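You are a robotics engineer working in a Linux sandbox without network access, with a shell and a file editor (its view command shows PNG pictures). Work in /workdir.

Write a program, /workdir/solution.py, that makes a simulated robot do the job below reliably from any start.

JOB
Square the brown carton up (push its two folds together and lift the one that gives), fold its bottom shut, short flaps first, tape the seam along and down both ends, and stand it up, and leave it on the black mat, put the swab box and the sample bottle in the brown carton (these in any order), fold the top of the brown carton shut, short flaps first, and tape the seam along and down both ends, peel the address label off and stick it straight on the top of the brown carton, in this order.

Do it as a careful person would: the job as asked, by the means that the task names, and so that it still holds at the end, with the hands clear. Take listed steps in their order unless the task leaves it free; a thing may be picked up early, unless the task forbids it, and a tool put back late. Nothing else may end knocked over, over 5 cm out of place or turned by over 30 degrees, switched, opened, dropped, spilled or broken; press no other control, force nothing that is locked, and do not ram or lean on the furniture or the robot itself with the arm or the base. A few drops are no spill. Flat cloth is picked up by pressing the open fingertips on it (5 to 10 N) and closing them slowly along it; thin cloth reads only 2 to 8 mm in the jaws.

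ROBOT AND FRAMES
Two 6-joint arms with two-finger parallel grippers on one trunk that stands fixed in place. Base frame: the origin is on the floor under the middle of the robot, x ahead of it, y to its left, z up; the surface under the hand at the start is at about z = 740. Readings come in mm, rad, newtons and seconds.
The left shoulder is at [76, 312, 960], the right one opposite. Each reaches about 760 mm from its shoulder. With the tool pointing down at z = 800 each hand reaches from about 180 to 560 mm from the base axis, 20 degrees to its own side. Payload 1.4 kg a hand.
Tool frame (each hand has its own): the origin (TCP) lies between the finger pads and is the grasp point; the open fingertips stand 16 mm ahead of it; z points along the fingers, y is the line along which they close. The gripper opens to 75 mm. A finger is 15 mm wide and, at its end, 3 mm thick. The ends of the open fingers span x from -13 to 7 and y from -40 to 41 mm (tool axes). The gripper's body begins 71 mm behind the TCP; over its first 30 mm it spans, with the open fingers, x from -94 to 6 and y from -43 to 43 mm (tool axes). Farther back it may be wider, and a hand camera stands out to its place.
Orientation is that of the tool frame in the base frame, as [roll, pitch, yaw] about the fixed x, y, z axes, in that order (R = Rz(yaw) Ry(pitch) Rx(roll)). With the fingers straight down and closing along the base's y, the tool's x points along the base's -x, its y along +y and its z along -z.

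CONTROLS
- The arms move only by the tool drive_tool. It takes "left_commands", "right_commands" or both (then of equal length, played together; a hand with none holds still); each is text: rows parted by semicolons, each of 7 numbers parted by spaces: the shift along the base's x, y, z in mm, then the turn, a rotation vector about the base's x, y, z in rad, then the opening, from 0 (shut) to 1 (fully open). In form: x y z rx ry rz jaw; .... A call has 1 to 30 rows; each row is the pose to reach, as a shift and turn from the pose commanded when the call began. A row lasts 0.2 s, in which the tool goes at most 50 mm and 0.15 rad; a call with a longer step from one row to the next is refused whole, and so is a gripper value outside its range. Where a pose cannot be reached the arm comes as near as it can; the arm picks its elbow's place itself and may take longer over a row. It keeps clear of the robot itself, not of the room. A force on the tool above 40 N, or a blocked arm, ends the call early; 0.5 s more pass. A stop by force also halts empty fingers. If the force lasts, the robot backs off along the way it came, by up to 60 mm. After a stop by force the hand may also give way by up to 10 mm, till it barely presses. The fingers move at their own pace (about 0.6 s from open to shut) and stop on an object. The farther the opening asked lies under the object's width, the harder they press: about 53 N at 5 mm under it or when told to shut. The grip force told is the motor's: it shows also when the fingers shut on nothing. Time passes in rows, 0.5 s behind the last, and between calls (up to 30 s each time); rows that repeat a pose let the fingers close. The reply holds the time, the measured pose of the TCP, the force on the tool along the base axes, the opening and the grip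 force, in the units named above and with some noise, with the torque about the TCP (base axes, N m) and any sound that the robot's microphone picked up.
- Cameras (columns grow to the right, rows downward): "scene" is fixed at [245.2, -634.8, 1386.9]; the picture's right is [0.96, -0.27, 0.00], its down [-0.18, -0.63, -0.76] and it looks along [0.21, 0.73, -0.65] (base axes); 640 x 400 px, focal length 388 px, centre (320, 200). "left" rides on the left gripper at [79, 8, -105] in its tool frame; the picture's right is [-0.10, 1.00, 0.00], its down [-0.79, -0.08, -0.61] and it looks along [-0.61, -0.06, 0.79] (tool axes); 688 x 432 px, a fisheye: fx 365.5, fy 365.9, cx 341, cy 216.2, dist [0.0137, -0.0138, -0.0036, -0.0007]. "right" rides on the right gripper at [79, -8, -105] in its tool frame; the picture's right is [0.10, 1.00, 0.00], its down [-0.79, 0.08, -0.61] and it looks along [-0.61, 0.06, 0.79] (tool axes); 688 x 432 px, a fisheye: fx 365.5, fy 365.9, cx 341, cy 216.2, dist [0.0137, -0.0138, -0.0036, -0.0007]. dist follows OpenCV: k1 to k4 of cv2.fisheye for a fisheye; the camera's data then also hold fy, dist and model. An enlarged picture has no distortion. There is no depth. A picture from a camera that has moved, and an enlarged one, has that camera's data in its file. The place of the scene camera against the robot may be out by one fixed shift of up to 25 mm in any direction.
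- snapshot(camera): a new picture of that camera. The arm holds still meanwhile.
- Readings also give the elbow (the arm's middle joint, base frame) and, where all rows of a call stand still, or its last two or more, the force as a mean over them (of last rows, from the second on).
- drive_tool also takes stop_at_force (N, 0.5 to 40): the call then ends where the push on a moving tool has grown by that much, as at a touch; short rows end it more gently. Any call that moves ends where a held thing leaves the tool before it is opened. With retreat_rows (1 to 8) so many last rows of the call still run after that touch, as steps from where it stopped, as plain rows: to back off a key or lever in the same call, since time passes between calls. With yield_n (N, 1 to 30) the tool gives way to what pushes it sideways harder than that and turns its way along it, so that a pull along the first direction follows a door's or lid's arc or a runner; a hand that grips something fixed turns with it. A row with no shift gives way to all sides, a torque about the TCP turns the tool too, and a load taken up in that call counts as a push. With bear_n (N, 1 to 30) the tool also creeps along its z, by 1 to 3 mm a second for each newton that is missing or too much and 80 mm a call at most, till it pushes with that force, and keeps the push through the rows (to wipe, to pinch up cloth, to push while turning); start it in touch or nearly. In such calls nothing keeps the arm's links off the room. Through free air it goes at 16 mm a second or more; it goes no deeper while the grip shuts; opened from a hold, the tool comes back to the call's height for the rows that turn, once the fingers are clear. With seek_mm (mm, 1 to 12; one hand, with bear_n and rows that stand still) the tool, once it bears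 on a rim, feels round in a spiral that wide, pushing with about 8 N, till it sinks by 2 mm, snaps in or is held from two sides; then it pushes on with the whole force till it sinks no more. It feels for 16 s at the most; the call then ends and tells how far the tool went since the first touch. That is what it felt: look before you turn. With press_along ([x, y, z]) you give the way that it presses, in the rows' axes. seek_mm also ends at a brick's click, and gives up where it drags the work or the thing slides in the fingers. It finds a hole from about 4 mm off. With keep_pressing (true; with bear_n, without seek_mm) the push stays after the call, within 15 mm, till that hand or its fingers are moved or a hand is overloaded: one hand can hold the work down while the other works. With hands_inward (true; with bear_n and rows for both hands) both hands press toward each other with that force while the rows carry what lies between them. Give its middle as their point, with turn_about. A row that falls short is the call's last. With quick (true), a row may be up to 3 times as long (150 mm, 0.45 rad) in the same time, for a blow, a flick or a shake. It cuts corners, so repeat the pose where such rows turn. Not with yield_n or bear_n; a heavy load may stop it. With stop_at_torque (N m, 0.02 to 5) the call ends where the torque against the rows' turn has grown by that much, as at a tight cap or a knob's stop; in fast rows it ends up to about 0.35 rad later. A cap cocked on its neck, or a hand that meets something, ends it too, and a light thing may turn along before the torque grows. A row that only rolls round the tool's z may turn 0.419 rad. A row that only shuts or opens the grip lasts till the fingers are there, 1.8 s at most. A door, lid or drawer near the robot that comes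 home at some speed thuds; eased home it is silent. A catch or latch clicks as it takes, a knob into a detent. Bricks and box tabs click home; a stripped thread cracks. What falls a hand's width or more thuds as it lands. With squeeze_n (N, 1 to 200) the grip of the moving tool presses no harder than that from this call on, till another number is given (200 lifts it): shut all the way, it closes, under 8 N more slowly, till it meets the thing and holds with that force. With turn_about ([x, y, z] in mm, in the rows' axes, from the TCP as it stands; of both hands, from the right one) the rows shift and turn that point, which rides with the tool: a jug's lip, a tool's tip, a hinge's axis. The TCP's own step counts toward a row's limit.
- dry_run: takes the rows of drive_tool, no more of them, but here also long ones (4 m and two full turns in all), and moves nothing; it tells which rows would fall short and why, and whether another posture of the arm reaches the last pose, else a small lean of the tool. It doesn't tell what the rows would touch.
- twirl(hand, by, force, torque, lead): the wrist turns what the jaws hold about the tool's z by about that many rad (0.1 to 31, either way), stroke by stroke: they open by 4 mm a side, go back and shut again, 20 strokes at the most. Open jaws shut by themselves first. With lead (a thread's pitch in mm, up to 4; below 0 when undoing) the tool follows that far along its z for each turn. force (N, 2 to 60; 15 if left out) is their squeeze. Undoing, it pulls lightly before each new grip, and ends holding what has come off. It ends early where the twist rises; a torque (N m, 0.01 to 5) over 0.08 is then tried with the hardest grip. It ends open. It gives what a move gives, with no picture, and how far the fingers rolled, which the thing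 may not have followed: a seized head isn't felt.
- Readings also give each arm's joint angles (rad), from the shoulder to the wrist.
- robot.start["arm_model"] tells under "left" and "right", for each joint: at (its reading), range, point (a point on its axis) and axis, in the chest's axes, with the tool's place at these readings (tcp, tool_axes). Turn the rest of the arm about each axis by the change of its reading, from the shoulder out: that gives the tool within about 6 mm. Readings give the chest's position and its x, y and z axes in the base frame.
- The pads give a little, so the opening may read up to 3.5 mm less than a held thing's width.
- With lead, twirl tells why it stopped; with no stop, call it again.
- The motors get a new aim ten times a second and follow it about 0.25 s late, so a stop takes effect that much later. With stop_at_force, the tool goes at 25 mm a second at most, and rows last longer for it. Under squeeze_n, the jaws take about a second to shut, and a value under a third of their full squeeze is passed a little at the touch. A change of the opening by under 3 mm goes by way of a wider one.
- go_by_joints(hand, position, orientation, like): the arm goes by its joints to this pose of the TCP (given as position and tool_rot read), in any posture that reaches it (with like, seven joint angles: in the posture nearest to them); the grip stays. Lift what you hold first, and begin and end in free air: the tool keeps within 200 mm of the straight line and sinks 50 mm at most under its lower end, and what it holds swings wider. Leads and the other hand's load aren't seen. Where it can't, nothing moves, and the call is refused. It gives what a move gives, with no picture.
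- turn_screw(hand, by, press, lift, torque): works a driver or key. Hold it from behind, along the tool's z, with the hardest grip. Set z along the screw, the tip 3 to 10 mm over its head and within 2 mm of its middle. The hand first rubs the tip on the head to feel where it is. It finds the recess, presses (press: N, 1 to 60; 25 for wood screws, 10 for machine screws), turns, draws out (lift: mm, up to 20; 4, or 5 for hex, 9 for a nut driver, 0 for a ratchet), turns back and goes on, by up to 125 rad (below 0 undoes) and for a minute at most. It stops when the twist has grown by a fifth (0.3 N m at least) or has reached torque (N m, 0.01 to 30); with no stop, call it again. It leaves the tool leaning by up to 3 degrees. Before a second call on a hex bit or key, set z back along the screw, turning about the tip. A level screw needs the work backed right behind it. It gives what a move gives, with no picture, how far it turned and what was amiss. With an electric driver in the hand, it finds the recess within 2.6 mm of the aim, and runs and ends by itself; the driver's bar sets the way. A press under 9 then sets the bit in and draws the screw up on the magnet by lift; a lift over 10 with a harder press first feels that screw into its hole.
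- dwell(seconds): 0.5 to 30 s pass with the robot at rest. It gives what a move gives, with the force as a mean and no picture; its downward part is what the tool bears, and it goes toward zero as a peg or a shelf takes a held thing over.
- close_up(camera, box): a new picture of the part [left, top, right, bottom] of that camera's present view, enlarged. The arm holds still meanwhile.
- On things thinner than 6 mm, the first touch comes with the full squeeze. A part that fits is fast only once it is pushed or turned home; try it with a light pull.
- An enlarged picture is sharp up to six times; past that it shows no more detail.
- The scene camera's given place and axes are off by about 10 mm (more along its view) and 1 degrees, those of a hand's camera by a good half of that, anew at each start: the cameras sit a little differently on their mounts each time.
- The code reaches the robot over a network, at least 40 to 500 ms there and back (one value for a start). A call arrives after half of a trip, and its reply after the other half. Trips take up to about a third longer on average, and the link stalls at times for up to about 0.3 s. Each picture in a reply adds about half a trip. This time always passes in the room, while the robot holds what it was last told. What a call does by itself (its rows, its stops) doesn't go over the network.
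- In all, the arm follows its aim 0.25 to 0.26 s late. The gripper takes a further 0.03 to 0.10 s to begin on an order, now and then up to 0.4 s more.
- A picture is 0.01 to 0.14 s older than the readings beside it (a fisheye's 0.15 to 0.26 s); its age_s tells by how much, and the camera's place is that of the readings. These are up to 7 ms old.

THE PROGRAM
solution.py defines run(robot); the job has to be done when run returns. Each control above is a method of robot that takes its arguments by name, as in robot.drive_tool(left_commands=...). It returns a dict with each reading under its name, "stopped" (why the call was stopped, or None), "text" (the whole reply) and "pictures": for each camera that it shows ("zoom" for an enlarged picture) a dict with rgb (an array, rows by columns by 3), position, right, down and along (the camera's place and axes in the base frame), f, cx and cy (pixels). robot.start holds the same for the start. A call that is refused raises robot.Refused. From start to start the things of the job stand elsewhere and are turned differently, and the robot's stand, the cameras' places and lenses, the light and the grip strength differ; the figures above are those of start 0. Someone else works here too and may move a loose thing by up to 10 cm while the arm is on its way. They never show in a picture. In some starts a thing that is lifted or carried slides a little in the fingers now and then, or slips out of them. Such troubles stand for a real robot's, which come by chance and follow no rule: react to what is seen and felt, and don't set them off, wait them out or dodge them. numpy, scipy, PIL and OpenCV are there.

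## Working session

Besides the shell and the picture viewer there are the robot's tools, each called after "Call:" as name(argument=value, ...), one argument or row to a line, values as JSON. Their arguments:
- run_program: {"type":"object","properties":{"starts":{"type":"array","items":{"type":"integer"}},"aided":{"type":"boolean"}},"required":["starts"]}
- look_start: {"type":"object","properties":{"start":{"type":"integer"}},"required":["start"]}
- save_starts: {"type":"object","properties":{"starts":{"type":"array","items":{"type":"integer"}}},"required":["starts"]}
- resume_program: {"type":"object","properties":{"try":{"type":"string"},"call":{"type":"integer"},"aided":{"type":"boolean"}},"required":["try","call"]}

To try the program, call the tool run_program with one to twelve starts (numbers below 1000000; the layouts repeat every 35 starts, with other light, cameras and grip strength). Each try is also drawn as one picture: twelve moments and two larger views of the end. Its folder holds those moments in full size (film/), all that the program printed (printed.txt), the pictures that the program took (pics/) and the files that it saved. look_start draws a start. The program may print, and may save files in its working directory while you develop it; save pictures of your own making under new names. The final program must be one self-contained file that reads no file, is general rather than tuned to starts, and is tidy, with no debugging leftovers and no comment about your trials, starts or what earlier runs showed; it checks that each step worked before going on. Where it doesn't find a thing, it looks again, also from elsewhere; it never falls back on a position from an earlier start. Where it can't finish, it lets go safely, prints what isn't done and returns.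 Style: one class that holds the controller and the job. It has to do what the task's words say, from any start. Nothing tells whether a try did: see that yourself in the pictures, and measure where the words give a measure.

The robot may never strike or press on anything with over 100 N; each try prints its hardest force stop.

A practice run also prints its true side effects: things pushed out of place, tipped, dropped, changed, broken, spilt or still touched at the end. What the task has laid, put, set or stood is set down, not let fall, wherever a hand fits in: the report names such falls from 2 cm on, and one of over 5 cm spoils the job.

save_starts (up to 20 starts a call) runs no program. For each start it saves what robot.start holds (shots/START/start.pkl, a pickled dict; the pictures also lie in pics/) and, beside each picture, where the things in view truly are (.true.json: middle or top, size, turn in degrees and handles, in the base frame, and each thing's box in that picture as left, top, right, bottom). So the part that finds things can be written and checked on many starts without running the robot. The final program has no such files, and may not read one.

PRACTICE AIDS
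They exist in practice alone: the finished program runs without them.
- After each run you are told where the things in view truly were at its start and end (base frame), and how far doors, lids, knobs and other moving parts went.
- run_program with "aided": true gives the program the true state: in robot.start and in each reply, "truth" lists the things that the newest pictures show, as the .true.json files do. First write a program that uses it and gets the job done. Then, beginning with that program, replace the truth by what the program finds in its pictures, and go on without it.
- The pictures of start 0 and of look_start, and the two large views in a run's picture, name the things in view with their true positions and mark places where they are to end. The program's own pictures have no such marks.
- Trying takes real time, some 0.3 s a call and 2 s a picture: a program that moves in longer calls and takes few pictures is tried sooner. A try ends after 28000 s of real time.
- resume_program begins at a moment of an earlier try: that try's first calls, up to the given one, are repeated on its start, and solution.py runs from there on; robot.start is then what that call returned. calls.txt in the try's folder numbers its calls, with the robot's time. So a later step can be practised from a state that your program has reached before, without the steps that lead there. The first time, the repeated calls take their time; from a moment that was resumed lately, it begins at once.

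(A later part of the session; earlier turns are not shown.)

```bash
cd /workdir && cat src/c_core.py
```

```text
class Packer:
    """The controller of both arms, and the job."""

    def __init__(self, robot):
        self.robot = robot
        self.rng = np.random.default_rng(0)
        self.arms = {hand: SimpleNamespace(side=side, fix=NO_FIX, jaw=1.0, weight=0.0, balance=ZERO,
                                           held=None, cargo=np.zeros((0, 4)), colours=[], visited=[], apexes=None)
                     for hand, side in SIDES.items()}
        self.places = {}  # where each thing was last seen
        self.solids = {}  # what the arms keep clear of
        self.sightings = []  # edges of known outlines in pictures, for the calibration
        self.read(robot.start)
        for hand, arm in self.arms.items():
            self.rest(hand)
            picture = robot.start["pictures"][hand]
            p, R = arm.sent
            axes = Rotation.from_matrix(np.c_[picture["right"], picture["down"], picture["along"]]).as_matrix()
            arm.mount = (picture["position"] - p) @ R, R.T @ axes
            lens = [[picture["f"], 0, picture["cx"]], [0, picture["fy"], picture["cy"]], [0, 0, 1]]
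            pinhole = [[FOCAL, 0, MIDDLE[0]], [0, FOCAL, MIDDLE[1]], [0, 0, 1]]
            arm.lens = cv2.fisheye.initUndistortRectifyMap(
                np.array(lens), np.array(picture["dist"], float), np.eye(3), np.array(pinhole), (WIDTH, HEIGHT),
                cv2.CV_32FC1)

    # ------------------------------------------------------------------------- moving

    def call(self, control, **arguments):
        reply = getattr(self.robot, control)(**arguments)
        if "left_tool_rot" in reply:
            self.read(reply)
        return reply

    def read(self, reply):
        self.reply = {key: value for key, value in reply.items() if key != "pictures"}
        for hand, arm in self.arms.items():
            R = Rotation.from_euler("xyz", reply[hand + "_tool_rot"]).as_matrix()
            arm.q = inverse(arm.side, NO_FIX, np.array(reply[hand + "_position"]), R)[0]
            arm.width = reply[hand + "_width"]

    def rest(self, hand):
        """Takes the arm's measured pose as the commanded one."""
        arm = self.arms[hand]
        pose = forward(arm.side, NO_FIX, arm.q)
        arm.sent, arm.ordered, arm.goal, arm.force, arm.bias = (pose.p, pose.R), arm.q, arm.q, ZERO, np.zeros(6)

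    def pose(self, hand, q=None):
        arm = self.arms[hand]
        return forward(arm.side, arm.fix, arm.q if q is None else q)

    def where(self, hand, point=TIP):
        pose = self.pose(hand)
        return pose.p + pose.R @ point

    def joints(self, hand, target):
        arm = self.arms[hand]
        return inverse(arm.side, arm.fix, target.p - target.R @ target.point, target.R)

    def order(self, hand, q, force=ZERO, point=TIP):
        """What the soft joints must be told so as to stand at q, bear their load and press with that force."""
        arm, pose = self.arms[hand], self.pose(hand, q)
        torque = 0
        for push, spot in ((force, point), (arm.weight * Z, arm.balance)):
            lever = (pose.p + pose.R @ spot)[..., None, :] - pose.origins
            torque = torque + (np.cross(pose.axes, lever) * push[..., None, :]).sum(-1)
        return np.clip(q + torque / STIFFNESS + arm.bias, LOWEST + 0.7, HIGHEST - 0.7)

    def drive(self, orders, jaws, hold=0, **options):
        """Plays lists of joint orders and openings, with rows between where a step would be too long."""
        marks = {hand: np.c_[np.vstack([self.arms[hand].ordered, q]), np.r_[self.arms[hand].jaw, jaws[hand]]]
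                 for hand, q in orders.items()}
        counts = 1
        for hand, mark in marks.items():
            pose = forward(SIDES[hand], NO_FIX, np.linspace(mark[:-1, :6], mark[1:, :6], 9))
            turns = norm(spin_of((pose.R[1:] @ back(pose.R[:-1])).reshape(-1, 3, 3))).reshape(8, -1)
            steps = np.maximum(norm(np.diff(pose.p, axis=0)) / 44, turns / 7.8).max(0) * 8
            counts = np.maximum(counts, np.ceil(steps).astype(int))
        times = np.concatenate([k + np.arange(1, n + 1) / n for k, n in enumerate(counts)] + [[len(counts)] * hold])
        heard = ""
        while len(times):
            rows = {hand: vec(*(np.interp(times[:30], np.arange(len(mark)), column) for column in mark.T))
                    for hand, mark in marks.items()}
            poses = {hand: forward(SIDES[hand], NO_FIX, row[:, :6]) for hand, row in rows.items()}
            turns = {hand: np.radians(spin_of(pose.R @ self.arms[hand].sent[1].T)) for hand, pose in poses.items()}
            count = min(np.argmax(np.r_[norm(turn) > 2.4, True]) for turn in turns.values())
            for hand, pose in poses.items():
                arm = self.arms[hand]
                table = np.c_[pose.p - arm.sent[0], turns[hand], rows[hand][:, 6]][:count]
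                options[hand + "_commands"] = ";".join(" ".join("%.5f" % x for x in row) for row in table)
                arm.sent = pose.p[count - 1], pose.R[count - 1]
                arm.ordered, arm.jaw = rows[hand][count - 1, :6], rows[hand][count - 1, 6]
            reply = self.call("drive_tool", **options)
            if reply["stopped"] or "out of reach" in reply["text"]:
                for hand in marks:
                    self.rest(hand)
                raise RuntimeError("a move was cut short: %s" % (reply["stopped"] or "out of reach"))
            heard += "".join(line for line in reply["text"].splitlines() if line.startswith("heard"))
            times = times[count:]
        return heard

    def move(self, speed=30, hold=0, **ways):
        """Moves the hands in straight lines through their aims, at so many mm a row."""
        ways = {hand: way if isinstance(way, list) else [way] for hand, way in ways.items()}
        orders, jaws = {hand: [] for hand in ways}, {hand: [self.arms[hand].jaw] for hand in ways}
        state = {hand: (self.arms[hand].goal, self.arms[hand].force) for hand in ways}
        for leg in range(max(map(len, ways.values()))):
            spans, count = {}, 1
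            for hand, way in ways.items():
                target, pose = way[min(leg, len(way) - 1)], self.pose(hand, state[hand][0])
                shift, turn = target.p - pose.p - pose.R @ target.point, spin_of(target.R @ pose.R.T)
                spans[hand] = target, shift, turn
                count = max(count, norm(shift) / speed, norm(turn) / 6, norm(target.force - state[hand][1]) / 6)
            to_go = np.linspace(1, 0, int(np.ceil(count)) + 1)[1:, None]
            for hand, (target, shift, turn) in spans.items():
                q, slack = self.joints(hand, aim(target.p - to_go * shift, spin(-to_go * turn) @ target.R,
                                                 point=target.point))
                if slack.min() < -1:
                    raise RuntimeError("the %s hand cannot reach %s" % (hand, target.p.round()))
                force = target.force + to_go * (state[hand][1] - target.force)
                orders[hand] += list(self.order(hand, q, force, target.point))
                jaw = jaws[hand][-1] if target.jaw is None else target.jaw
                jaws[hand] += list(jaw + to_go[:, 0] * (jaws[hand][-1] - jaw))
                state[hand] = q[-1], target.force
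        for hand in ways:
            self.arms[hand].goal, self.arms[hand].force = state[hand]
        return self.drive(orders, {hand: jaw[1:] for hand, jaw in jaws.items()}, hold)

    def lag(self, hand, point=TIP):
        """From where the point of the tool is to where it should be."""
        goal = self.pose(hand, self.arms[hand].goal)
        return goal.p + goal.R @ point - self.where(hand, point)

    def trim(self, hand, point=TIP, touching=None, gain=0.8):
        """Makes the next orders allow for the lag, except along the direction of a touch."""
        arm = self.arms[hand]
        if touching is None:
            arm.bias = arm.bias + gain * (arm.goal - arm.q)
        else:
            lag, goal = self.lag(hand, point), self.pose(hand, arm.goal)
            lag = lag - touching * (lag @ touching)
            arm.bias = arm.bias + gain * (inverse(arm.side, arm.fix, goal.p + lag, goal.R)[0] - arm.goal)

    def reach(self, speed=20, within=1.5, **targets):
        """Moves through free air and corrects until the hands are there."""
        for _ in range(4):
            self.move(speed, 1, **targets)
            if all(norm(self.lag(hand, target.point)) < within for hand, target in targets.items()):
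                return
            for hand in targets:
                self.trim(hand)

    def grip(self, hand, jaw, squeeze=200):
        """Only opens or shuts the fingers; gives the opening in mm."""
        self.drive({hand: [self.arms[hand].ordered]}, {hand: [jaw]}, 5 if jaw == 0 else 2, squeeze_n=squeeze)
        return self.arms[hand].width

    # ------------------------------------------------------------------------- planning

    def balls(self, hand, q=None, jaw=None):
        arm = self.arms[hand]
        return arm_balls(self.pose(hand, q), np.vstack([arm.cargo, hand_balls(arm.jaw if jaw is None else jaw)]))

    def obstacles(self, ignore=()):
        return [box for name, boxes in self.solids.items() if name not in ignore for box in boxes]

    def room(self, hand, q, jaw=None, ignore=()):
        """The gap between the arm in these postures and the table, the things and the other arm."""
        centres, radii = self.balls(hand, q, jaw)
        if "fingers" in ignore:
            count = len(self.arms[hand].cargo)
            centres, radii = centres[..., count:, :], radii[count:]
        gap = box_gap(centres[..., :-2, :], radii[:-2], [PLATFORM, *self.obstacles(ignore)])
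        bulky = radii > (9 if "fingers" in ignore else 0)
        gap = np.minimum(gap, (centres[..., 2] - radii)[..., bulky].min(-1) - MAT_TOP)
        if "arm" not in ignore:
            others, sizes = self.balls(OTHER[hand])
            apart = (cdist(centres.reshape(-1, 3), others) - sizes).min(1).reshape(centres.shape[:-1]) - radii
            gap = np.minimum(gap, apart.min(-1) - 12)
        return gap

    def route(self, hand, goal, jaw, hints, wide):
        """Postures that lead to the goal, so wide of everything, by a lazy search of a random road map."""
        arm = self.arms[hand]
        ends = np.array([arm.goal, goal])
        pose = self.pose(hand, ends)
        clear = [inverse(arm.side, arm.fix, pose.p + way * far, pose.R)
                 for way in (Z, -pose.R[..., 2], unit(Z - pose.R[..., 2])) for far in (30, 70, 120, 180)]
        between = np.linspace(*ends, 110) + self.rng.normal(size=(110, 6)) * (25, 0, 0, 0, 20, 15)
        between[:, 1:4] = self.rng.uniform((-50, 35, -25), (45, 125, 84), (110, 3))
        near = np.linspace(*ends, 70) + self.rng.normal(size=(70, 6)) * 13 - (0, 10, 5, 0, 0, 0)
        nodes = np.vstack([q[slack > 3] for q, slack in clear] + [between, near, *hints])
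        nodes = nodes.clip(LOWEST + (4, 4, 4, 4, 12, 4), HIGHEST - (4, 4, 4, 4, 12, 4))
        nodes = np.vstack([ends, nodes[self.room(hand, nodes, jaw) > wide / 2]])
        start_gaps = self.room(hand, ends, jaw)
        cost = cdist(nodes * SWEEP, nodes * SWEEP) + 60
        checked = set()
        for _ in range(500):
            distance, before = dijkstra(cost, indices=1, return_predecessors=True)
            if distance[0] > 1e5:
                break
            path = [0]
            while path[-1] != 1:
                path.append(before[path[-1]])
            for i, j in zip(path, path[1:]):
                if (i, j) not in checked:
                    q = np.linspace(nodes[i], nodes[j], int(cost[i, j] / 22))
                    needed = np.minimum(wide, (start_gaps - 2 + wide / 150 * cdist(q * SWEEP, ends * SWEEP)).min(1))
                    if (self.room(hand, q, jaw) < needed).any():
                        cost[i, j] = cost[j, i] = np.inf
                        break
                    checked.add((i, j))
            else:
                return nodes[path[1:]]
        return None

    def travel(self, hand, goal, jaw=None, hints=(), hold=0):
        """Takes one arm round all obstacles to a posture or an aim."""
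        arm = self.arms[hand]
        if isinstance(goal, SimpleNamespace):
            jaw, (goal, slack) = goal.jaw, self.joints(hand, goal)
            if slack < 0:
                raise RuntimeError("the %s hand cannot reach its next pose" % hand)
        jaw = arm.jaw if jaw is None else jaw
        for wide in (22, 22, 14, 8, 3):
            path = self.route(hand, goal, max(jaw, arm.width / 75), hints, wide)
            if path is not None:
                break
        else:
            raise RuntimeError("the %s hand finds no free way" % hand)
        marks = np.vstack([arm.goal, path])
        path = np.vstack([np.linspace(a, b, 2 + int(np.abs(b - a).max() / 25))[1:] for a, b in zip(marks, path)])
        arm.goal, arm.force, arm.bias = goal, ZERO, np.zeros(6)
        self.drive({hand: self.order(hand, path)}, {hand: [jaw] * len(path)}, hold)
        return marks

    def park(self, hand):
        """Draws the arm back to its own side, above the robot's platform."""
        posture = vec(10 * SIDES[hand], -22, 118, 74, 0, 0)
        if (self.arms[hand].goal != posture).any():
            self.travel(hand, posture)

    def bring(self, **targets):
        """Takes both hands to their aims, one after the other."""
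        for hand, other in (("left", "right"), ("right", "left")):
            if self.room(hand, self.joints(hand, targets[hand])[0], ignore=[*self.solids, "fingers"]) > 15:
                self.travel(hand, targets[hand])
                self.travel(other, targets[other])
                return
        self.park("right")
        self.travel("left", targets["left"])
        self.travel("right", targets["right"])

    def leeway(self, ways, ignore=(), other_arm=False, work=()):
        """For each variant of the hands' aims: the least of the room round the arms and thrice the joints' slack.

        The work is solids that only the fingers may come near.
        """
        worst = np.inf
        for hand, way in ways.items():
            for target in way:
                q, slack = self.joints(hand, target)
                room = self.room(hand, q, target.jaw, ["fingers", *ignore] + ["arm"] * (not other_arm))
                worst = np.minimum(worst, np.minimum(3 * slack, room))
                if work:
                    centres, radii = self.balls(hand, q, target.jaw)
                    worst = np.minimum(worst, box_gap(centres[..., radii > 8, :], radii[radii > 8], work))
        return worst

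    def apart(self, aims):
        """The gap between the two arms at these aims."""
        (left, left_radii), (right, right_radii) = (self.balls(hand, self.joints(hand, aims[hand])[0], 0)
                                                    for hand in SIDES)
        squares = (left ** 2).sum(-1)[..., None] + (right ** 2).sum(-1)[..., None, :] - 2 * left @ back(right)
        return (np.sqrt(np.abs(squares)) - left_radii[:, None] - right_radii).min((-1, -2))

    def choose(self, leeway, liked, low, high, enough=25):
        """Of a plan's settings within bounds, those with enough leeway that lie nearest to the liked ones."""
        liked, low, high = (np.array(values, float) for values in (liked, low, high))

        def score(settings):
            inside = settings.clip(low, high)
            cost = (((settings - liked) / (high - low + 1e-6)) ** 2).sum(1)
            return np.minimum(leeway(*inside.T), enough) - 12 * cost

        best = climb(score, (low + high) / 2, (high - low) / 2, self.rng, 500, 7)[0].clip(low, high)
        return best, float(leeway(*best[:, None])[0])

    # ------------------------------------------------------------------------- seeing

    def eye(self, hand, q, fix=None):
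        """The pose of a hand's camera."""
        arm = self.arms[hand]
        fix = arm.fix if fix is None else fix
        pose, (p, R) = forward(arm.side, fix, q), nudged(arm.mount, fix[12:])
        return pose.p + pose.R @ p, pose.R @ R

    def develop(self, hand, picture):
        """Redraws a picture without distortion, in colours taken against the table's, with the arms masked."""
        arm = self.arms[hand]
        rgb = cv2.remap(np.asarray(picture["rgb"], np.float32), *arm.lens, cv2.INTER_LINEAR, borderValue=(-999,) * 3)
        outside = rgb[..., 0] < 0
        rgb = np.maximum(rgb, 0)
        tone = np.log(cv2.GaussianBlur(rgb, (0, 0), 0.9) + 2)
        tones = np.stack([tone[..., 0] - tone[..., 1], tone[..., 1] - tone[..., 2], tone.mean(2)])
        own = np.zeros((HEIGHT, WIDTH), np.uint8)
        parts = [[(x, side * (arm.width / 2 + out), z) for z, ends, thick in sections for x in ends for out in (0, thick)]
                 for side in (1, -1)
                 for sections in (((17, (-6, 8), 3), (-10, (-25, 8), 7)), ((-10, (-25, 8), 7), (-58, (-60, 4), 27)))]
        for part in parts + [grid((-94, 6), (-50, 50), (-61, -63))]:
            pixels = project(nudged(arm.mount, arm.fix[12:]), np.array(part, float))
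            cv2.fillConvexPoly(own, cv2.convexHull(pixels.astype(np.int32)), 1)
        grey = np.median(tones[:, (own > 0) & ~outside][:, ::7], 1)
        few = tones[:, ~outside][:, ::23]
        pale = (np.abs(few[0] + few[1] - grey[0] - grey[1] - 0.08) < 0.13) & (few[2] > np.percentile(few[2], 72))
        if pale.mean() > 0.03:
            arm.colours.append(np.median(few[:, pale], 1))
        red, yellow, light = tones - np.median(arm.colours or [grey + (0.02, 0.08, 1.2)], 0).astype("f4")[:, None, None]
        hidden = cv2.dilate(own | outside, np.ones((9, 9) if arm.apexes is not None else (27, 27), np.uint8))
        eye = self.eye(hand, arm.q)
        centres, radii = self.balls(OTHER[hand])
        for pixel, centre, radius in zip(project(eye, centres), (centres - eye[0]) @ eye[1], radii):
            if centre[2] > 0.35 * norm(centre):
                size = FOCAL * (radius + 10) * norm(centre) / centre[2] ** 2
                cv2.circle(hidden, (int(pixel[0]), int(pixel[1])), int(size), 1, -1)
        return SimpleNamespace(hand=hand, q=arm.q, eye=eye, rgb=rgb, red=red, yellow=yellow, light=light,
                               hidden=hidden > 0, maps={}, sums={})

    def register(self, view, names, reaches=(10, 5, 3), spread=(4, 1)):
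        """Fits a picture's camera pose to the edges of the mat or the flat carton, and notes them."""
        change, spread = np.zeros(6), np.repeat(spread, 3)
        for reach in reaches:
            parts = []
            for name in names:
                points, normals, kind, noise = RIMS[name]
                place = self.places[name]
                found, planes = find_edges(view, nudged(view.eye, change), at(place, points),
                                           normals @ rz(place[2]).T, kind, reach)
                count = found.sum()
                parts.append((points[found], at(place, points[found]), planes[found], np.full(count, noise),
                              np.full(count, name == "flat")))
            points, spots, planes, noise, on_flat = (np.concatenate(column) for column in zip(*parts))
            if len(points) < 20:
                return False
            for _ in range(4):
                miss, slope = slopes(lambda x: misfit(nudged(view.eye, x), spots, planes) / noise, change)
                weighted = slope.T / (1 + (miss / (0.22 * reach)) ** 2)
                change = change - np.linalg.solve(weighted @ slope + np.diag(spread ** -2.0),
                                                  weighted @ miss + change / spread ** 2)
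        good = np.flatnonzero(np.abs(miss) < 0.9)
        if len(good) < max(20, 0.6 * len(miss)):
            return False
        view.eye = nudged(view.eye, change)
        keep = self.rng.permutation(good)[:48]
        play = slope[keep] * PLAY
        whiten = np.linalg.inv(np.linalg.cholesky(np.eye(len(keep)) + play @ play.T)) / noise[keep]
        self.sightings.append(SimpleNamespace(hand=view.hand, q=view.q, points=points[keep], planes=planes[keep],
                                              on_flat=on_flat[keep], whiten=whiten))
        return True

    def calibrate(self, flat_place):
        """Fits both arms' fixes and the mat's place to all sightings; gives the place of the sighted flat carton."""
        hands = list(self.arms)
        groups = [[s for s in self.sightings if s.hand == hand] for hand in hands]
        sizes = [len(s.points) for group in groups for s in group]

        def misses(x):
            parts, tips = [], []
            for hand, group, fix in zip(hands, groups, x[:36].reshape(2, 18)):
                if group:
                    eyes = zip(*self.eye(hand, np.array([s.q for s in group]), fix))
                    on_mat, on_flat = (rz(x[k + 2]).T for k in (36, 39))
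                    for s, (p, R) in zip(group, eyes):
                        spots = np.where(s.on_flat[:, None], s.points @ on_flat + (x[39], x[40], 0),
                                         s.points @ on_mat + (x[36], x[37], 0))
                        parts.append(s.whiten @ (FOCAL * (unit((spots - p) @ R) * s.planes).sum(1)))
                arm = self.arms[hand]
                if arm.apexes is not None:
                    tips.append((project(nudged(arm.mount, fix[12:]), APEXES) - arm.apexes).ravel())
            return np.concatenate(parts + tips + [x[:36] / np.tile(FIX_SPREAD, 2), [x[38] / 2]])

        x = np.r_[self.arms["left"].fix, self.arms["right"].fix, self.places["mat"], flat_place]
        for _ in range(4):
            miss, slope = slopes(misses, x)
            errors = np.array([(part ** 2).sum() for part in np.split(miss, np.cumsum(sizes))[:-1]])
            weights = np.ones(len(miss))
            weights[:sum(sizes)] = np.repeat(1 / (1 + errors / max(30, 3 * np.median(errors))), sizes)
            weighted = slope.T * weights
            step = np.linalg.solve(weighted @ slope + 1e-6 * np.eye(len(x)), weighted @ miss)
            x = x - step
            if np.abs(step).max() < 0.3:
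                break
        self.arms["left"].fix, self.arms["right"].fix, self.places["mat"] = x[:18], x[18:36], x[36:39]
        return x[39:]

    def snap(self, hand):
        return self.develop(hand, self.call("snapshot", camera=hand)["pictures"][hand])

    def vantage(self, hand, target, distance, steep, novelty, ignore):
        """A posture from which the camera has a free sight of the target, not far off and not used before."""
        arm, count = self.arms[hand], 4000
        facing = rz(self.rng.uniform(-180, 180, count)) @ ry(self.rng.uniform(*steep, count) - 90) @ DOWN
        eyes = target - facing[..., 2] * self.rng.uniform(*distance, (count, 1))
        R = facing @ rz(self.rng.uniform(-180, 180, count)) @ ry(22)
        q, slack = inverse(arm.side, arm.fix, eyes - R @ arm.mount[0], R)
        usable = (slack > 6) & (np.abs(q[:, 4]) < 65)
        q, eyes = q[usable], eyes[usable]
        cost = norm((q - arm.q) * SWEEP)
        if arm.visited:
            cost -= novelty * cdist(q, arm.visited).min(1).clip(0, 60)
        others, sizes = self.balls(OTHER[hand])
        for batch in np.array_split(np.argsort(cost), 1 + len(cost) // 50):
            sight = np.linspace(eyes[batch], np.broadcast_to(target, (len(batch), 3)), 12, axis=1)[:, :-1]
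            past_arm = (cdist(sight.reshape(-1, 3), others) - sizes).min(1).reshape(-1, 11) - np.linspace(20, 90, 11)
            free = (self.room(hand, q[batch], 1) > 30) & (past_arm.min(1) > 0)
            free &= box_gap(sight, 15, self.obstacles(ignore)) > 0
            if free.any():
                arm.visited.append(q[batch[free.argmax()]])
                return arm.visited[-1]
        return None

    def peer(self, hand, target, distance=(290, 400), steep=(50, 88), novelty=6, ignore=("carton",)):
        """Goes where the target can be seen and takes a picture."""
        goal = self.vantage(hand, target, distance, steep, novelty, ignore)
        if goal is None:
            self.park(OTHER[hand])
            goal = self.vantage(hand, target, (distance[0], distance[1] + 150), (30, 88), novelty, ignore)
        if goal is None:
            raise RuntimeError("the %s camera finds no free view" % hand)
        self.travel(hand, goal, 1, hold=1)
        return self.snap(hand)

    def look(self, hand, target, **options):
        """A picture of the target whose camera pose is fitted to the mat, which also refines the calibration."""
        view = self.peer(hand, target, **options)
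        if self.register(view, ["mat"]):
            self.sighted_flat = self.calibrate(self.sighted_flat)
        return view

    def fit(self, views, name, near, spread, first=1200):
        """The place near another where a shape fits the pictures best, and its score."""
        return climb(lambda places: match(views, SHAPES[name], places), np.asarray(near, float), spread, self.rng,
                     first)

    def note(self, name, place, shape=None):
        """Remembers where a thing is, also as an obstacle."""
        shape = shape or name
        self.places[name] = place
        self.solids[name] = [solid(place, corners) for corners in BULK.get(shape) or [SHAPES[shape][0][1]]]

    def find_apexes(self, hand, views):
        """Finds the open fingertips in the pictures: they are what stays dark in all."""
        arm = self.arms[hand]
        light = np.max([view.light + 2 * (view.red + view.yellow) for view in views], 0)
        apexes = []
        for column, row in project(arm.mount, APEXES).astype(int):
            patch = cv2.resize(light[row - 30:row + 50, column - 40:column + 40], None, fx=4, fy=4)
            dark = np.percentile(patch[240:], 15)
            parts = cv2.connectedComponents((patch < dark + 0.55).astype(np.uint8))[1]
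            rows, columns = np.nonzero(parts == np.bincount(parts[-1], minlength=2)[1:].argmax() + 1)
            if not len(rows) or rows.min() < 8 or (rows < rows.min() + 40).sum() > 2000:
                return
            apexes.append((column - 40.4 + columns[rows < rows.min() + 6].mean() / 4, row - 30.4 + rows.min() / 4))
        if (np.abs(np.diff(apexes - project(arm.mount, APEXES), axis=0)) < (20, 7)).all():
            arm.apexes = np.array(apexes)
```

```bash
cd /workdir && cat src/d3_carry.py src/d4_fold.py src/d9_work.py src/e_run.py src/z_dev.py; cat res build logs
```

```text
    # ------------------------------------------------------------------------- moving the carton

    def see_carton(self, *shapes):
        """Finds the carton in a picture from each hand; tells which of these shapes it has."""
        near = self.places["carton"]
        views = self.views_of(near, 830)
        fits = {shape: self.fit(views, shape, near, (120, 120, 35)) for shape in shapes}
        shape = max(fits, key=lambda name: fits[name][1])
        self.note("carton", fits[shape][0], shape)
        self.trace("see " + shape, views, shape, fits[shape][0], [fit[1] / 1000 for fit in fits.values()],
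                   fill(views, SHAPES[shape], fits[shape][0]))
        return shape

    def see_flaps(self, top):
        """Finds the standing carton; gives the angles by which its upper flaps (near, far, left, right) are bent in."""
        near = self.places["carton"]
        views = self.views_of(near, top - 30)
        found = climb(lambda x: match(views, [("brown", flapped(top, x[:, 3:].clip(0, 90)), 1)], x[:, :3]),
                      np.r_[near, [45] * 4], (100, 100, 30, *[55] * 4), self.rng, 2000, 16)[0]
        place, angles = found[:3], found[3:].clip(0, 90)
        self.places["carton"], self.solids["carton"] = place, [solid(place, np.vstack(flapped(top, angles)))]
        self.trace("flaps", views, [("brown", part, 1) for part in flapped(top, angles)], place, angles)
        return angles

    def site_leeway(self, site):
        return self.clear_of_things(site, rim(2 * SIDE, 2 * END, 770)[0][::3])

    def taping_site(self):
        """The free place on the mat that suits the arms best for taping."""
        low, high = self.places["mat"][:2] - (60, 85), self.places["mat"][:2] + (66, 75)
        x, y = self.choose(lambda x, y: self.site_leeway(vec(x, y, 6)), np.clip((460, -75), low, high), low, high)[0]
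        return vec(x, y, np.interp(x, (400, 460), (3, 8)))

    def carry(self, grip, site, lift, landing, stagger=0):
        """Pinches the end walls at the grip, lifts that point and brings it to its landing on the site.

        Off its centre of weight, the lifted carton swings round until the mat stops it.  An untaped one
        leans to the right: the right hand touches it first, and is staggered so as to press it toward square.
        """
        place = self.places["carton"]
        start, end = at(place, grip * X + 7 * Y) + place * Z, at(site, landing * X) + site * Z
        low, rest = grip[2], landing[2]
        stages = ((0, low + 45, (16, 29), 0), (0, low, (11, 23), 0), (0, low, (11, 0), 0), (0, low, (0, 0), 0),
                  (0, low, (0, 0), 7), (0.3, (low + lift) / 2, (0, 0), 7), (0.8, lift, (0, 0), 7), (1, lift, (0, 0), 7),
                  (1, rest - 2, (0, 0), 7), (1, rest, (0, 0), 0), (1, rest, (20, 20), 0), (1, rest + 45, (26, 26), 0))

        def ways(first, last):
            return both(lambda side: [
                pinch(start + share * (end - start), side, z * Z - side * stagger * vec(share, 0, 1 - share) / 2,
                      first + share * (last - first), offs[side < 0], force) for share, z, offs, force in stages])

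        pitches, leeway = self.choose(lambda *pitches: self.leeway(ways(*pitches), ["carton"]),
                                      (25, 10), (0, -10), (55, 50), 18)
        self.trace("plan", site, pitches, leeway)
        way = ways(*pitches)

        def play(speed, first, last):
            self.move(speed, 3, **{hand: way[hand][first:last] for hand in SIDES})
            self.trace("carry", last)
            return norm(self.where("left", CORNER) - self.where("right", CORNER)) - 2 * END

        self.bring(**{hand: way[hand][0] for hand in SIDES})
        self.reach(within=3, **{hand: way[hand][1] for hand in SIDES})
        if abs(play(6, 2, 5)) < 15:
            play(10, 5, 8)
            play(7, 8, 9)
            play(9, 9, None)
            self.places["carton"] = site
        else:
            self.move(9, **{hand: way[hand][1::-1] for hand in SIDES})
        self.solids["carton"] = [solid(self.places["carton"], block(200, 2 * END, TABLE, rest + 90))]

    def stand(self):
        """Stands the lying tube on its top flaps, square and at the taping site."""
        site = self.taping_site()
        for _ in range(8):
            place, angle, shape = self.see_tube(self.places["carton"], lying_tube, standing_tube)
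            if shape is standing_tube:
                if abs(angle - 90) < 8 and (np.abs(place - site) < (14, 14, 5)).all():
                    return
                self.true_up(place, angle, site)
            elif angle < 78:
                self.square()
            else:
                self.carry(vec(-38, 0, 790), site, 914, vec(-25.5, 0, 900.5), np.clip(50 - angle / 2, -4, 8))
        raise RuntimeError("the carton does not stand square")

    def true_up(self, place, angle, site):
        """Takes the standing tube by its short flaps to the site, and there bends it a little past square."""
        past = np.clip(162 - 0.8 * angle, 75, 112)
        stages = ((place, angle, 1020, 0.8), (place, angle, 962, 0.8), (place, angle, 962, 0), (site, past, 964, 0),
                  (site, 90, 964, 0), (site, 90, 962, 0.5), (site, 90, 1015, 0.5))

        def ways(pitch):
            return both(lambda side: [on(spot, vec(0, 101.5 * side, z), rz(bend - 90) @ leaning(side, pitch, 0), jaw,
                                         point=ZERO) for spot, bend, z, jaw in stages])

        pitch, leeway = self.choose(lambda pitch: self.leeway(ways(pitch), ["carton"]), [15], [10], [50], 15)
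        self.trace("plan", pitch, leeway)
        way = ways(pitch[0])
        self.bring(**{hand: way[hand][0] for hand in SIDES})
        for first, last, hold in ((1, 2, 1), (2, 3, 4), (3, 4, 15), (4, 6, 3), (6, 7, 0)):
            self.move(9, hold, **{hand: way[hand][first:last] for hand in SIDES})
            self.trace("true", last)
        self.note("carton", site, "standing tube")

    def slide(self, site, shape):
        """Slides the carton, its bottom taped, to a site."""
        for _ in range(4):
            if (np.abs(self.places["carton"] - site) < (14, 14, 5)).all():
                return
            self.carry(815 * Z, site, 815, 815 * Z)
            self.see_carton(shape)
        raise RuntimeError("the carton does not come to its place")

    def turn_over(self):
        """Turns the carton over toward the far side, in two quarters, and stands it where it is to be filled."""
        site = self.loading_site()
        for _ in range(4):
            self.carry(vec(-48, 0, 843), (self.places["carton"] + site) / 2 + 10 * X, 906, vec(-14, 0, 863.5))
            if self.see_carton("tall", "lying") == "lying":
                break
        else:
            raise RuntimeError("the carton does not tip over")
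        for _ in range(4):
            self.carry(vec(-5, 0, 785), site, 851, vec(-30.5, 0, 834))
            if self.see_carton("tall", "lying") == "tall":
                return
        raise RuntimeError("the carton does not stand up")

    # ------------------------------------------------------------------------- folding

    def tip_on(self, flap, angle, force=0, off=0):
        """Shut fingertips on a flap that is bent in by that angle."""
        along, normal = Z * cos(angle) - flap.out * sin(angle), Z * sin(angle) + flap.out * cos(angle)
        spot = flap.hinge + np.interp(angle, (45, 90), (54, flap.lever)) * along + (4 + off) * normal
        return on(self.places["carton"], spot, flap.axes(angle), 0, -force * normal)

    def over_flap(self, flap, angle=0):
        return shifted(self.tip_on(flap, angle, off=22), 45 * Z)

    def fold(self, goal, stride, most, **flaps):
        """Bends a flap inward under each hand's tips, in step; gives the angles that they came to."""
        place = self.places["carton"]

        def bent(hand):
            lever = (self.where(hand) - at(place, flaps[hand].hinge)) @ rz(place[2])
            return wrap(atan(-lever @ flaps[hand].out, lever[2]) - 86) + 90

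        self.reach(within=3, **{hand: self.tip_on(flap, 0, off=18) for hand, flap in flaps.items()})
        angle, forces, history = 0, np.full(len(flaps), 2.0), []
        for _ in range(30):
            self.move(7, 1, **{hand: self.tip_on(flaps[hand], angle, force) for hand, force in zip(flaps, forces)})
            reached = np.array([bent(hand) for hand in flaps])
            self.trace("fold", angle, reached, forces)
            history.append(reached.min())
            stalled = len(history) > 4 and forces.max() >= most and history[-1] < history[-3] + 2
            if reached.min() > goal - 4 or stalled:
                break
            forces = np.clip(forces + 0.15 * (angle - reached), 0, most)
            angle = min(goal, reached.min() + stride)
        self.call("dwell", seconds=7)
        return reached

    def lift_off(self, height, *hands):
        self.move(12, **{hand: aim(vec(*self.where(hand)[:2], height), self.pose(hand, self.arms[hand].goal).R)
                         for hand in hands})
        self.trace("off")

    def fold_short(self, top):
        """Bends the short flaps so far in that they spring back to level; the contents may stop the left one."""
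        place = self.places["carton"]

        def flap(side, pitch):
            return SimpleNamespace(
                hinge=vec(1.4 * pitch - 45, 101.5 * side, top - 4.5), out=side * Y, lever=54,
                axes=lambda angle: leaning(side, pitch, np.interp(angle, (0, 90, 135, 165), (50, 25, 15, 5))))

        def leeway(pitch):
            return self.leeway(both(lambda side: [
                on(place, vec(-35, side * y, top + z), flap(side, pitch).axes(angle), 0)
                for angle, y, z in ((0, 127, 95), (90, 48, 0), (150, 72, -50), (150, 72, 80))]), ["carton"])

        pitch = self.choose(leeway, [8], [5], [22], 12)[0][0]
        flaps = both(lambda side: flap(side, pitch))
        self.trace("plan", pitch, leeway(np.array([pitch])))
        self.bring(**{hand: self.over_flap(flaps[hand]) for hand in SIDES})
        reached = self.fold(154, 28, 6, **flaps)
        self.lift_off(top + 80, *SIDES)
        if (reached < (125, 143)).any():
            raise RuntimeError("the short flaps do not bend in")

    def long_flap(self, hand, top, ys, lever=54, others=(0, 0), beside=None):
        """The near flap for the left hand or the far one for the right, with the hand's best pose on it.

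        The other flap goes through a range of angles meanwhile; beside is where the other hand will be.
        """
        place, side = self.places["carton"], SIDES[hand]
        walls = [solid(place, block(2 * SIDE, 2 * END, TABLE, top))]
        own, other = ([solid(place, block(BOARD + FLAP * sin(angle), 2 * END, top, top + FLAP * cos(angle),
                                          way * (FLAP * sin(angle) / 2 - 71.5))) for angle in angles]
                      for way, angles in ((side, [0]), (-side, np.linspace(*others, 4))))

        def flap(y, pitch, lean, roll):
            return SimpleNamespace(hinge=vec(-71.5 * side, y, top - 1.5), out=-side * X, lever=lever,
                                   axes=lambda angle: leaning(side, pitch, lean) @ rz(roll))

        def leeway(*settings):
            over_it, upright = self.over_flap(flap(*settings)), self.tip_on(flap(*settings), 0)
            down = self.tip_on(flap(*settings), 90)
            gaps = [self.leeway({hand: [over_it, upright]}, ["carton"], work=walls + own + other[:1]),
                    self.leeway({hand: [down, shifted(down, 85 * Z)]}, ["carton"], work=walls + other)]
            return np.min(gaps + [self.apart({hand: down, OTHER[hand]: beside}) - 8] if beside else gaps, 0)

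        liked = (40, 35, 0) if hand == "left" else (15, 42, 0)
        settings, gap = self.choose(leeway, (ys[-1], *liked), (ys[0], 5, 15, -90), (ys[-1], 60, 58, 90), 16)
        self.trace("plan", hand, settings, gap)
        return flap(*settings)

    def fold_together(self, top):
        """Folds both long flaps at once, so that the pushes on the empty carton cancel."""
        far = self.long_flap("right", top, [0], others=(90, 90))
        near = self.long_flap("left", top, [0], others=(90, 90), beside=self.tip_on(far, 90))
        self.bring(left=self.over_flap(near), right=self.over_flap(far))
        self.fold(90, 14, 10, left=near, right=far)
        self.lift_off(top + 85, *SIDES)

    def fold_braced(self, top):
        """Folds the far flap while the left hand, astride the near one, backs the wall and holds a short flap down."""
        place = self.places["carton"]

        def brace(pitch, lean):
            R = leaning(1, pitch, lean) @ rz(90)
            return [on(place, vec(22.5 * cos(pitch) - SIDE - off, 72, top - 9 - 22.5 * sin(pitch)) - far * R[..., 2],
                       R, 0.6, point=CORNER) for far, off in ((90, 4), (30, 10), (0, 8), (0, 0))]

        way = brace(*self.choose(lambda *settings: self.leeway({"left": brace(*settings)}, ["carton"]),
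                                 (16, 55), (5, 50), (22, 62), 12)[0])
        far = self.long_flap("right", top, (20, 55), beside=way[-1])
        self.bring(left=way[0], right=self.over_flap(far))
        self.reach(within=3, left=way[1])
        self.move(7, 1, left=way[2:])
        self.trace("brace", self.lag("left"))
        self.fold(90, 18, 9, right=far)
        self.move(12, left=way[2::-1], right=shifted(self.tip_on(far, 90), 85 * Z))

    def fold_held(self, top, hand):
        """Folds the hand's long flap while the other hand holds the carton down by the folded one."""
        holder = OTHER[hand]
        folded = self.long_flap(holder, top, (-25, 25), 32, (0, 70))
        held = self.tip_on(folded, 90)
        flap = self.long_flap(hand, top, folded.hinge[1:2], others=(90, 90), beside=held)
        self.bring(**{holder: self.over_flap(folded, 45), hand: self.over_flap(flap)})
        self.reach(within=3, **{holder: self.tip_on(folded, 45, off=8)})
        self.move(7, 2, **{holder: [self.tip_on(folded, 65, 3), self.tip_on(folded, 90, 8),
                                    pressing(held, -3 * folded.out - 27 * Z)]})
        self.trace("held", self.lag(holder))
        self.fold(90, 18, 9, **{hand: flap})
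        self.lift_off(top + 85, *SIDES)

    def fold_long(self, top, fold_first):
        """Folds the long flaps down on the short ones; let go, they spring half open."""
        for _ in range(5):
            near, far = self.see_flaps(top)[:2]
            if min(near, far) > 38:
                return
            if max(near, far) > 38:
                self.fold_held(top, "left" if near < far else "right")
            else:
                fold_first(top)
        raise RuntimeError("the long flaps do not go down")

    def fold_bottom(self):
        self.fold_short(916)
        self.fold_long(916, self.fold_together)

    def tape_bottom(self):
        self.tape(916)
        self.see_flaps(916)

    def fold_top(self):
        self.see_carton("tall")
        self.slide(self.taping_site(), "tall")
        self.fold_short(848)
        self.fold_long(848, self.fold_braced)

    def tape_top(self):
        self.tape(848)
        self.see_flaps(848)

    def steps(self):
        return [("survey the table", self.survey), ("bring the contents near", self.gather),
                ("square the carton up", self.square),
                ("lay the tape gun ready", self.stage_gun), ("stand the carton on end", self.stand),
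                ("fold the bottom", self.fold_bottom), ("tape the bottom", self.tape_bottom),
                ("stand the carton up", self.turn_over), ("fill the carton", self.fill_carton),
                ("fold the top", self.fold_top), ("tape the top", self.tape_top),
                ("put the tape gun back", self.return_gun)]


def run(robot):
    Packer(robot).work()


# ================================================================ DEV
import sys, pickle, time, traceback
np.set_printoptions(precision=1, suppress=True, linewidth=200)
_call = Packer.call
def _dcall(self, control, **a):
    self.n += 1; q0 = [x.q for x in self.arms.values()]
    try: r = _call(self, control, **a)
    except Exception as e:
        print('   REFUSED', self.n, control, str(e)[:200]); raise
    for t in r.get('truth') or []: self.T[t['name']] = dict(t, n=self.n)
    known = ('stops so far', 'time', 'left_', 'right_', 'chest', 'left joints allow', 'right joints allow', 'taken')
    for l in r['text'].split('\n'):
        if l and not l.startswith(known) and 'times; it has' not in l and 'heard: rip' != l.strip(): print('   [%d] %s' % (self.n, l[:230]), *([fmt(x) for x in q0 + [a.q for a in self.arms.values()]] if not l.startswith('heard') else []))
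    return r
Packer.call = _dcall
def rel(self, p):
    """true base position -> my frame"""
    M = self.T['black mat']['top']; p = np.array(p, float)
    return at(self.places['mat'], p - (M[0], M[1], 0))
def tplace(self, name, off=(0, 0, 0), dyaw=0):
    t = self.T.get(name)
    if t is None or 'black mat' not in self.T: return np.full(3, np.nan)
    p = rel(self, np.array(t['centre']) + rz(t['yaw']) @ np.array(off, float))
    return vec(p[0], p[1], wrap(t['yaw'] + dyaw + self.places['mat'][2]))
def draw(self, views, shapes, name, scale=.5):
    ims = []
    for v in views:
        im = v.rgb[..., ::-1].clip(0, 255).astype('u1').copy(); im[v.hidden] = im[v.hidden] // 2 + np.array([40, 0, 40], 'u1')
        for shape, place in shapes:
            for k, c, w in (SHAPES[shape] if isinstance(shape, str) else shape):
                if w > 0: cv2.polylines(im, [cv2.convexHull(project(v.eye, at(place, c)).clip(-3e3, 3e3).round().astype('i4'))], True, (0, 255, 0), 1, cv2.LINE_AA)
        ims.append(cv2.resize(im[20:520, 60:940], None, fx=scale, fy=scale, interpolation=cv2.INTER_AREA))
    while len(ims) > 4 and len(ims) % 4: ims.append(ims[0] * 0)
    cv2.imwrite(name + '.jpg', np.vstack([np.hstack(ims[i:i + 4]) for i in range(0, len(ims), 4)]))
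def dsave(self, name):
    d = {k: v for k, v in self.__dict__.items() if k not in ('robot', 'views')}
    d['arms'] = {h: {k: v for k, v in vars(a).items() if k != 'lens'} for h, a in self.arms.items()}
    d['lensinfo'] = self.lensinfo
    pickle.dump(d, open(name + '.pkl', 'wb'))
def dload(robot, path):
    d = pickle.load(open(path, 'rb')); self = Packer.__new__(Packer); self.__dict__.update(d); self.robot = robot
    self.arms = {h: SimpleNamespace(**a) for h, a in d['arms'].items()}
    for h, p in d['lensinfo'].items():
        self.arms[h].lens = cv2.fisheye.initUndistortRectifyMap(np.array([[p['f'], 0, p['cx']], [0, p['fy'], p['cy']], [0, 0, 1]]), np.array(p['dist'], float), np.eye(3), np.array([[FOCAL, 0, MIDDLE[0]], [0, FOCAL, MIDDLE[1]], [0, 0, 1]]), (WIDTH, HEIGHT), cv2.CV_32FC1)
    return self
def cstate(self):
    o = []
    for n, t in sorted(self.T.items()):
        if n.startswith('brown carton ') and 'now' in t and n.split()[2] + n.split()[3] != 'rightwall' and n.split()[2] + n.split()[3] != 'backwall' and (abs(t['now']) > 2.5):
            o.append(''.join(x[0] for x in n.split()[2:4]).upper() + ('=' if t.get('n') == self.n else '~') + '%d' % t['now'])
    t = self.T.get('brown carton')
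    return ('C%s%s y%d t%d ' % ('=' if t.get('n') == self.n else '~', rel(self, t['centre']).round().astype(int), t['yaw'], t['tilt']) if t else '') + ' '.join(o)
def fmt(x):
    if isinstance(x, (np.ndarray, list, tuple)): return '(' + ' '.join(fmt(y) for y in x) + ')'
    return '%.0f' % x if isinstance(x, (float, np.floating)) and abs(x) > 3 else '%.1f' % x if isinstance(x, (float, np.floating)) else str(x)
def keep(self, tag, views, place):
    V = [dict(hand=v.hand, eye=v.eye, png=cv2.imencode('.jpg', v.rgb.clip(0, 255).astype('u1'), [1, 97, 7, 0x111111])[1], hidden=np.packbits(v.hidden),
              off=[float(np.median((t - u)[200:300, 400:600])) for t, u in zip(tones_of(v.rgb), (v.red, v.yellow, v.light))]) for v in views]
    T = {n: (t, rel(self, t.get('centre') or t.get('top'))) for n, t in self.T.items() if 'black mat' in self.T and (t.get('centre') or t.get('top'))}
    pickle.dump(dict(V=V, T=T, place=place, n=self.n, mat=self.places['mat']), open('k%02d_%s.pkl' % (self.sheet, tag.replace(' ', '_')), 'wb'))
def tones_of(rgb):
    tone = np.log(cv2.GaussianBlur(rgb, (0, 0), 0.9) + 2); return tone[..., 0] - tone[..., 1], tone[..., 1] - tone[..., 2], tone.mean(2)
def unkeep(path):
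    d = pickle.load(open(path, 'rb')); V = []
    for v in d['V']:
        rgb = cv2.imdecode(v['png'], 1).astype('f4'); r, y, l = (t - np.float32(o) for t, o in zip(tones_of(rgb), v['off']))
        V.append(SimpleNamespace(hand=v['hand'], eye=v['eye'], rgb=rgb, red=r, yellow=y, light=l, hidden=np.unpackbits(v['hidden']).reshape(HEIGHT, WIDTH) > 0, maps={}, sums={}))
    d['V'] = V; return SimpleNamespace(**d)
def trace(self, tag, *a):
    if a and isinstance(a[0], list) and isinstance(a[0][0], SimpleNamespace):
        self.sheet = getattr(self, 'sheet', 0) + 1
        draw(self, a[0], [(a[1], a[2]), ('mat', self.places['mat'])], 'v%02d_%s' % (self.sheet, tag.replace(' ', '_'))); keep(self, tag, a[0], a[2]); a = a[2:]
        print(self.n, tag, *map(fmt, a), cstate(self) if 'black mat' in self.T else ''); return
    if tag in ('site', 'drag', 'plan'): print(self.n, tag, *map(fmt, a)); return
    print(self.n, tag, *map(fmt, a), *('%s%s F%s' % (h[0], fmt(self.where(h)), fmt(np.round(self.reply[h + '_ft_force']).astype(int))) for h in SIDES), cstate(self) if 'black mat' in self.T else '')
Packer.trace = trace
_move = Packer.move
FINE = False
def _dmove(self, speed=30, hold=0, **ways):
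    if not FINE: return _move(self, speed, hold, **ways)
    ways = {h: w if isinstance(w, list) else [w] for h, w in ways.items()}; heard = ''
    for k in range(max(map(len, ways.values()))):
        heard += _move(self, speed, hold, **{h: w[min(k, len(w) - 1)] for h, w in ways.items()}); self.trace('  fine')
    return heard
Packer.move = _dmove
#!/bin/bash
# res RUN FIRST [LAST]: dev build that resumes from the checkpoint before step FIRST of that run ("-" = from the start)
cd /workdir
if [ "$1" = - ]; then P=None; F=0; else D=$(ls -d runs/$1* | head -1); P="'/workdir/$D/step$(($2-1)).pkl'"; F=$2; python3 -c "
import pickle; print('${D##*/}','call',pickle.load(open($P,'rb'))['n'])"; fi
sed "1s|.*|RESUME, FIRST, LAST = $P, $F, ${3:-99}|" src/hook.py > /tmp/hook.py; ./build /tmp/hook.py
#!/bin/bash
# build [hook.py] : dev build with the hook file appended; "final" builds the clean program
cd /workdir
if [ "$1" = final ]; then cat src/[a-e]*_*.py > solution.py; else cat src/[a-e]*_*.py src/z_dev.py ${1:-src/hook.py} > solution.py; fi
python3 -c "import ast;ast.parse(open('solution.py').read())" && wc -l solution.py
#!/bin/bash
# logs of the newest run's starts
N0=$(ls -d /workdir/runs/* | sort -V | tail -1 | sed 's/.*\///; s/_.*//'); N0=${R:-$N0}
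for d in $(ls -d /workdir/runs/${N0}_* | sort -V); do echo "== ${d##*/}"; cat $d/log.txt | grep -E "${G:-.}" | sed -E 's/[BFLR]B[=~](89|90) ?//g; s/ t90//; s/LW~[0-9]+ ?//' | cut -c1-${W:-220} | tail -${N:-60}; done
```

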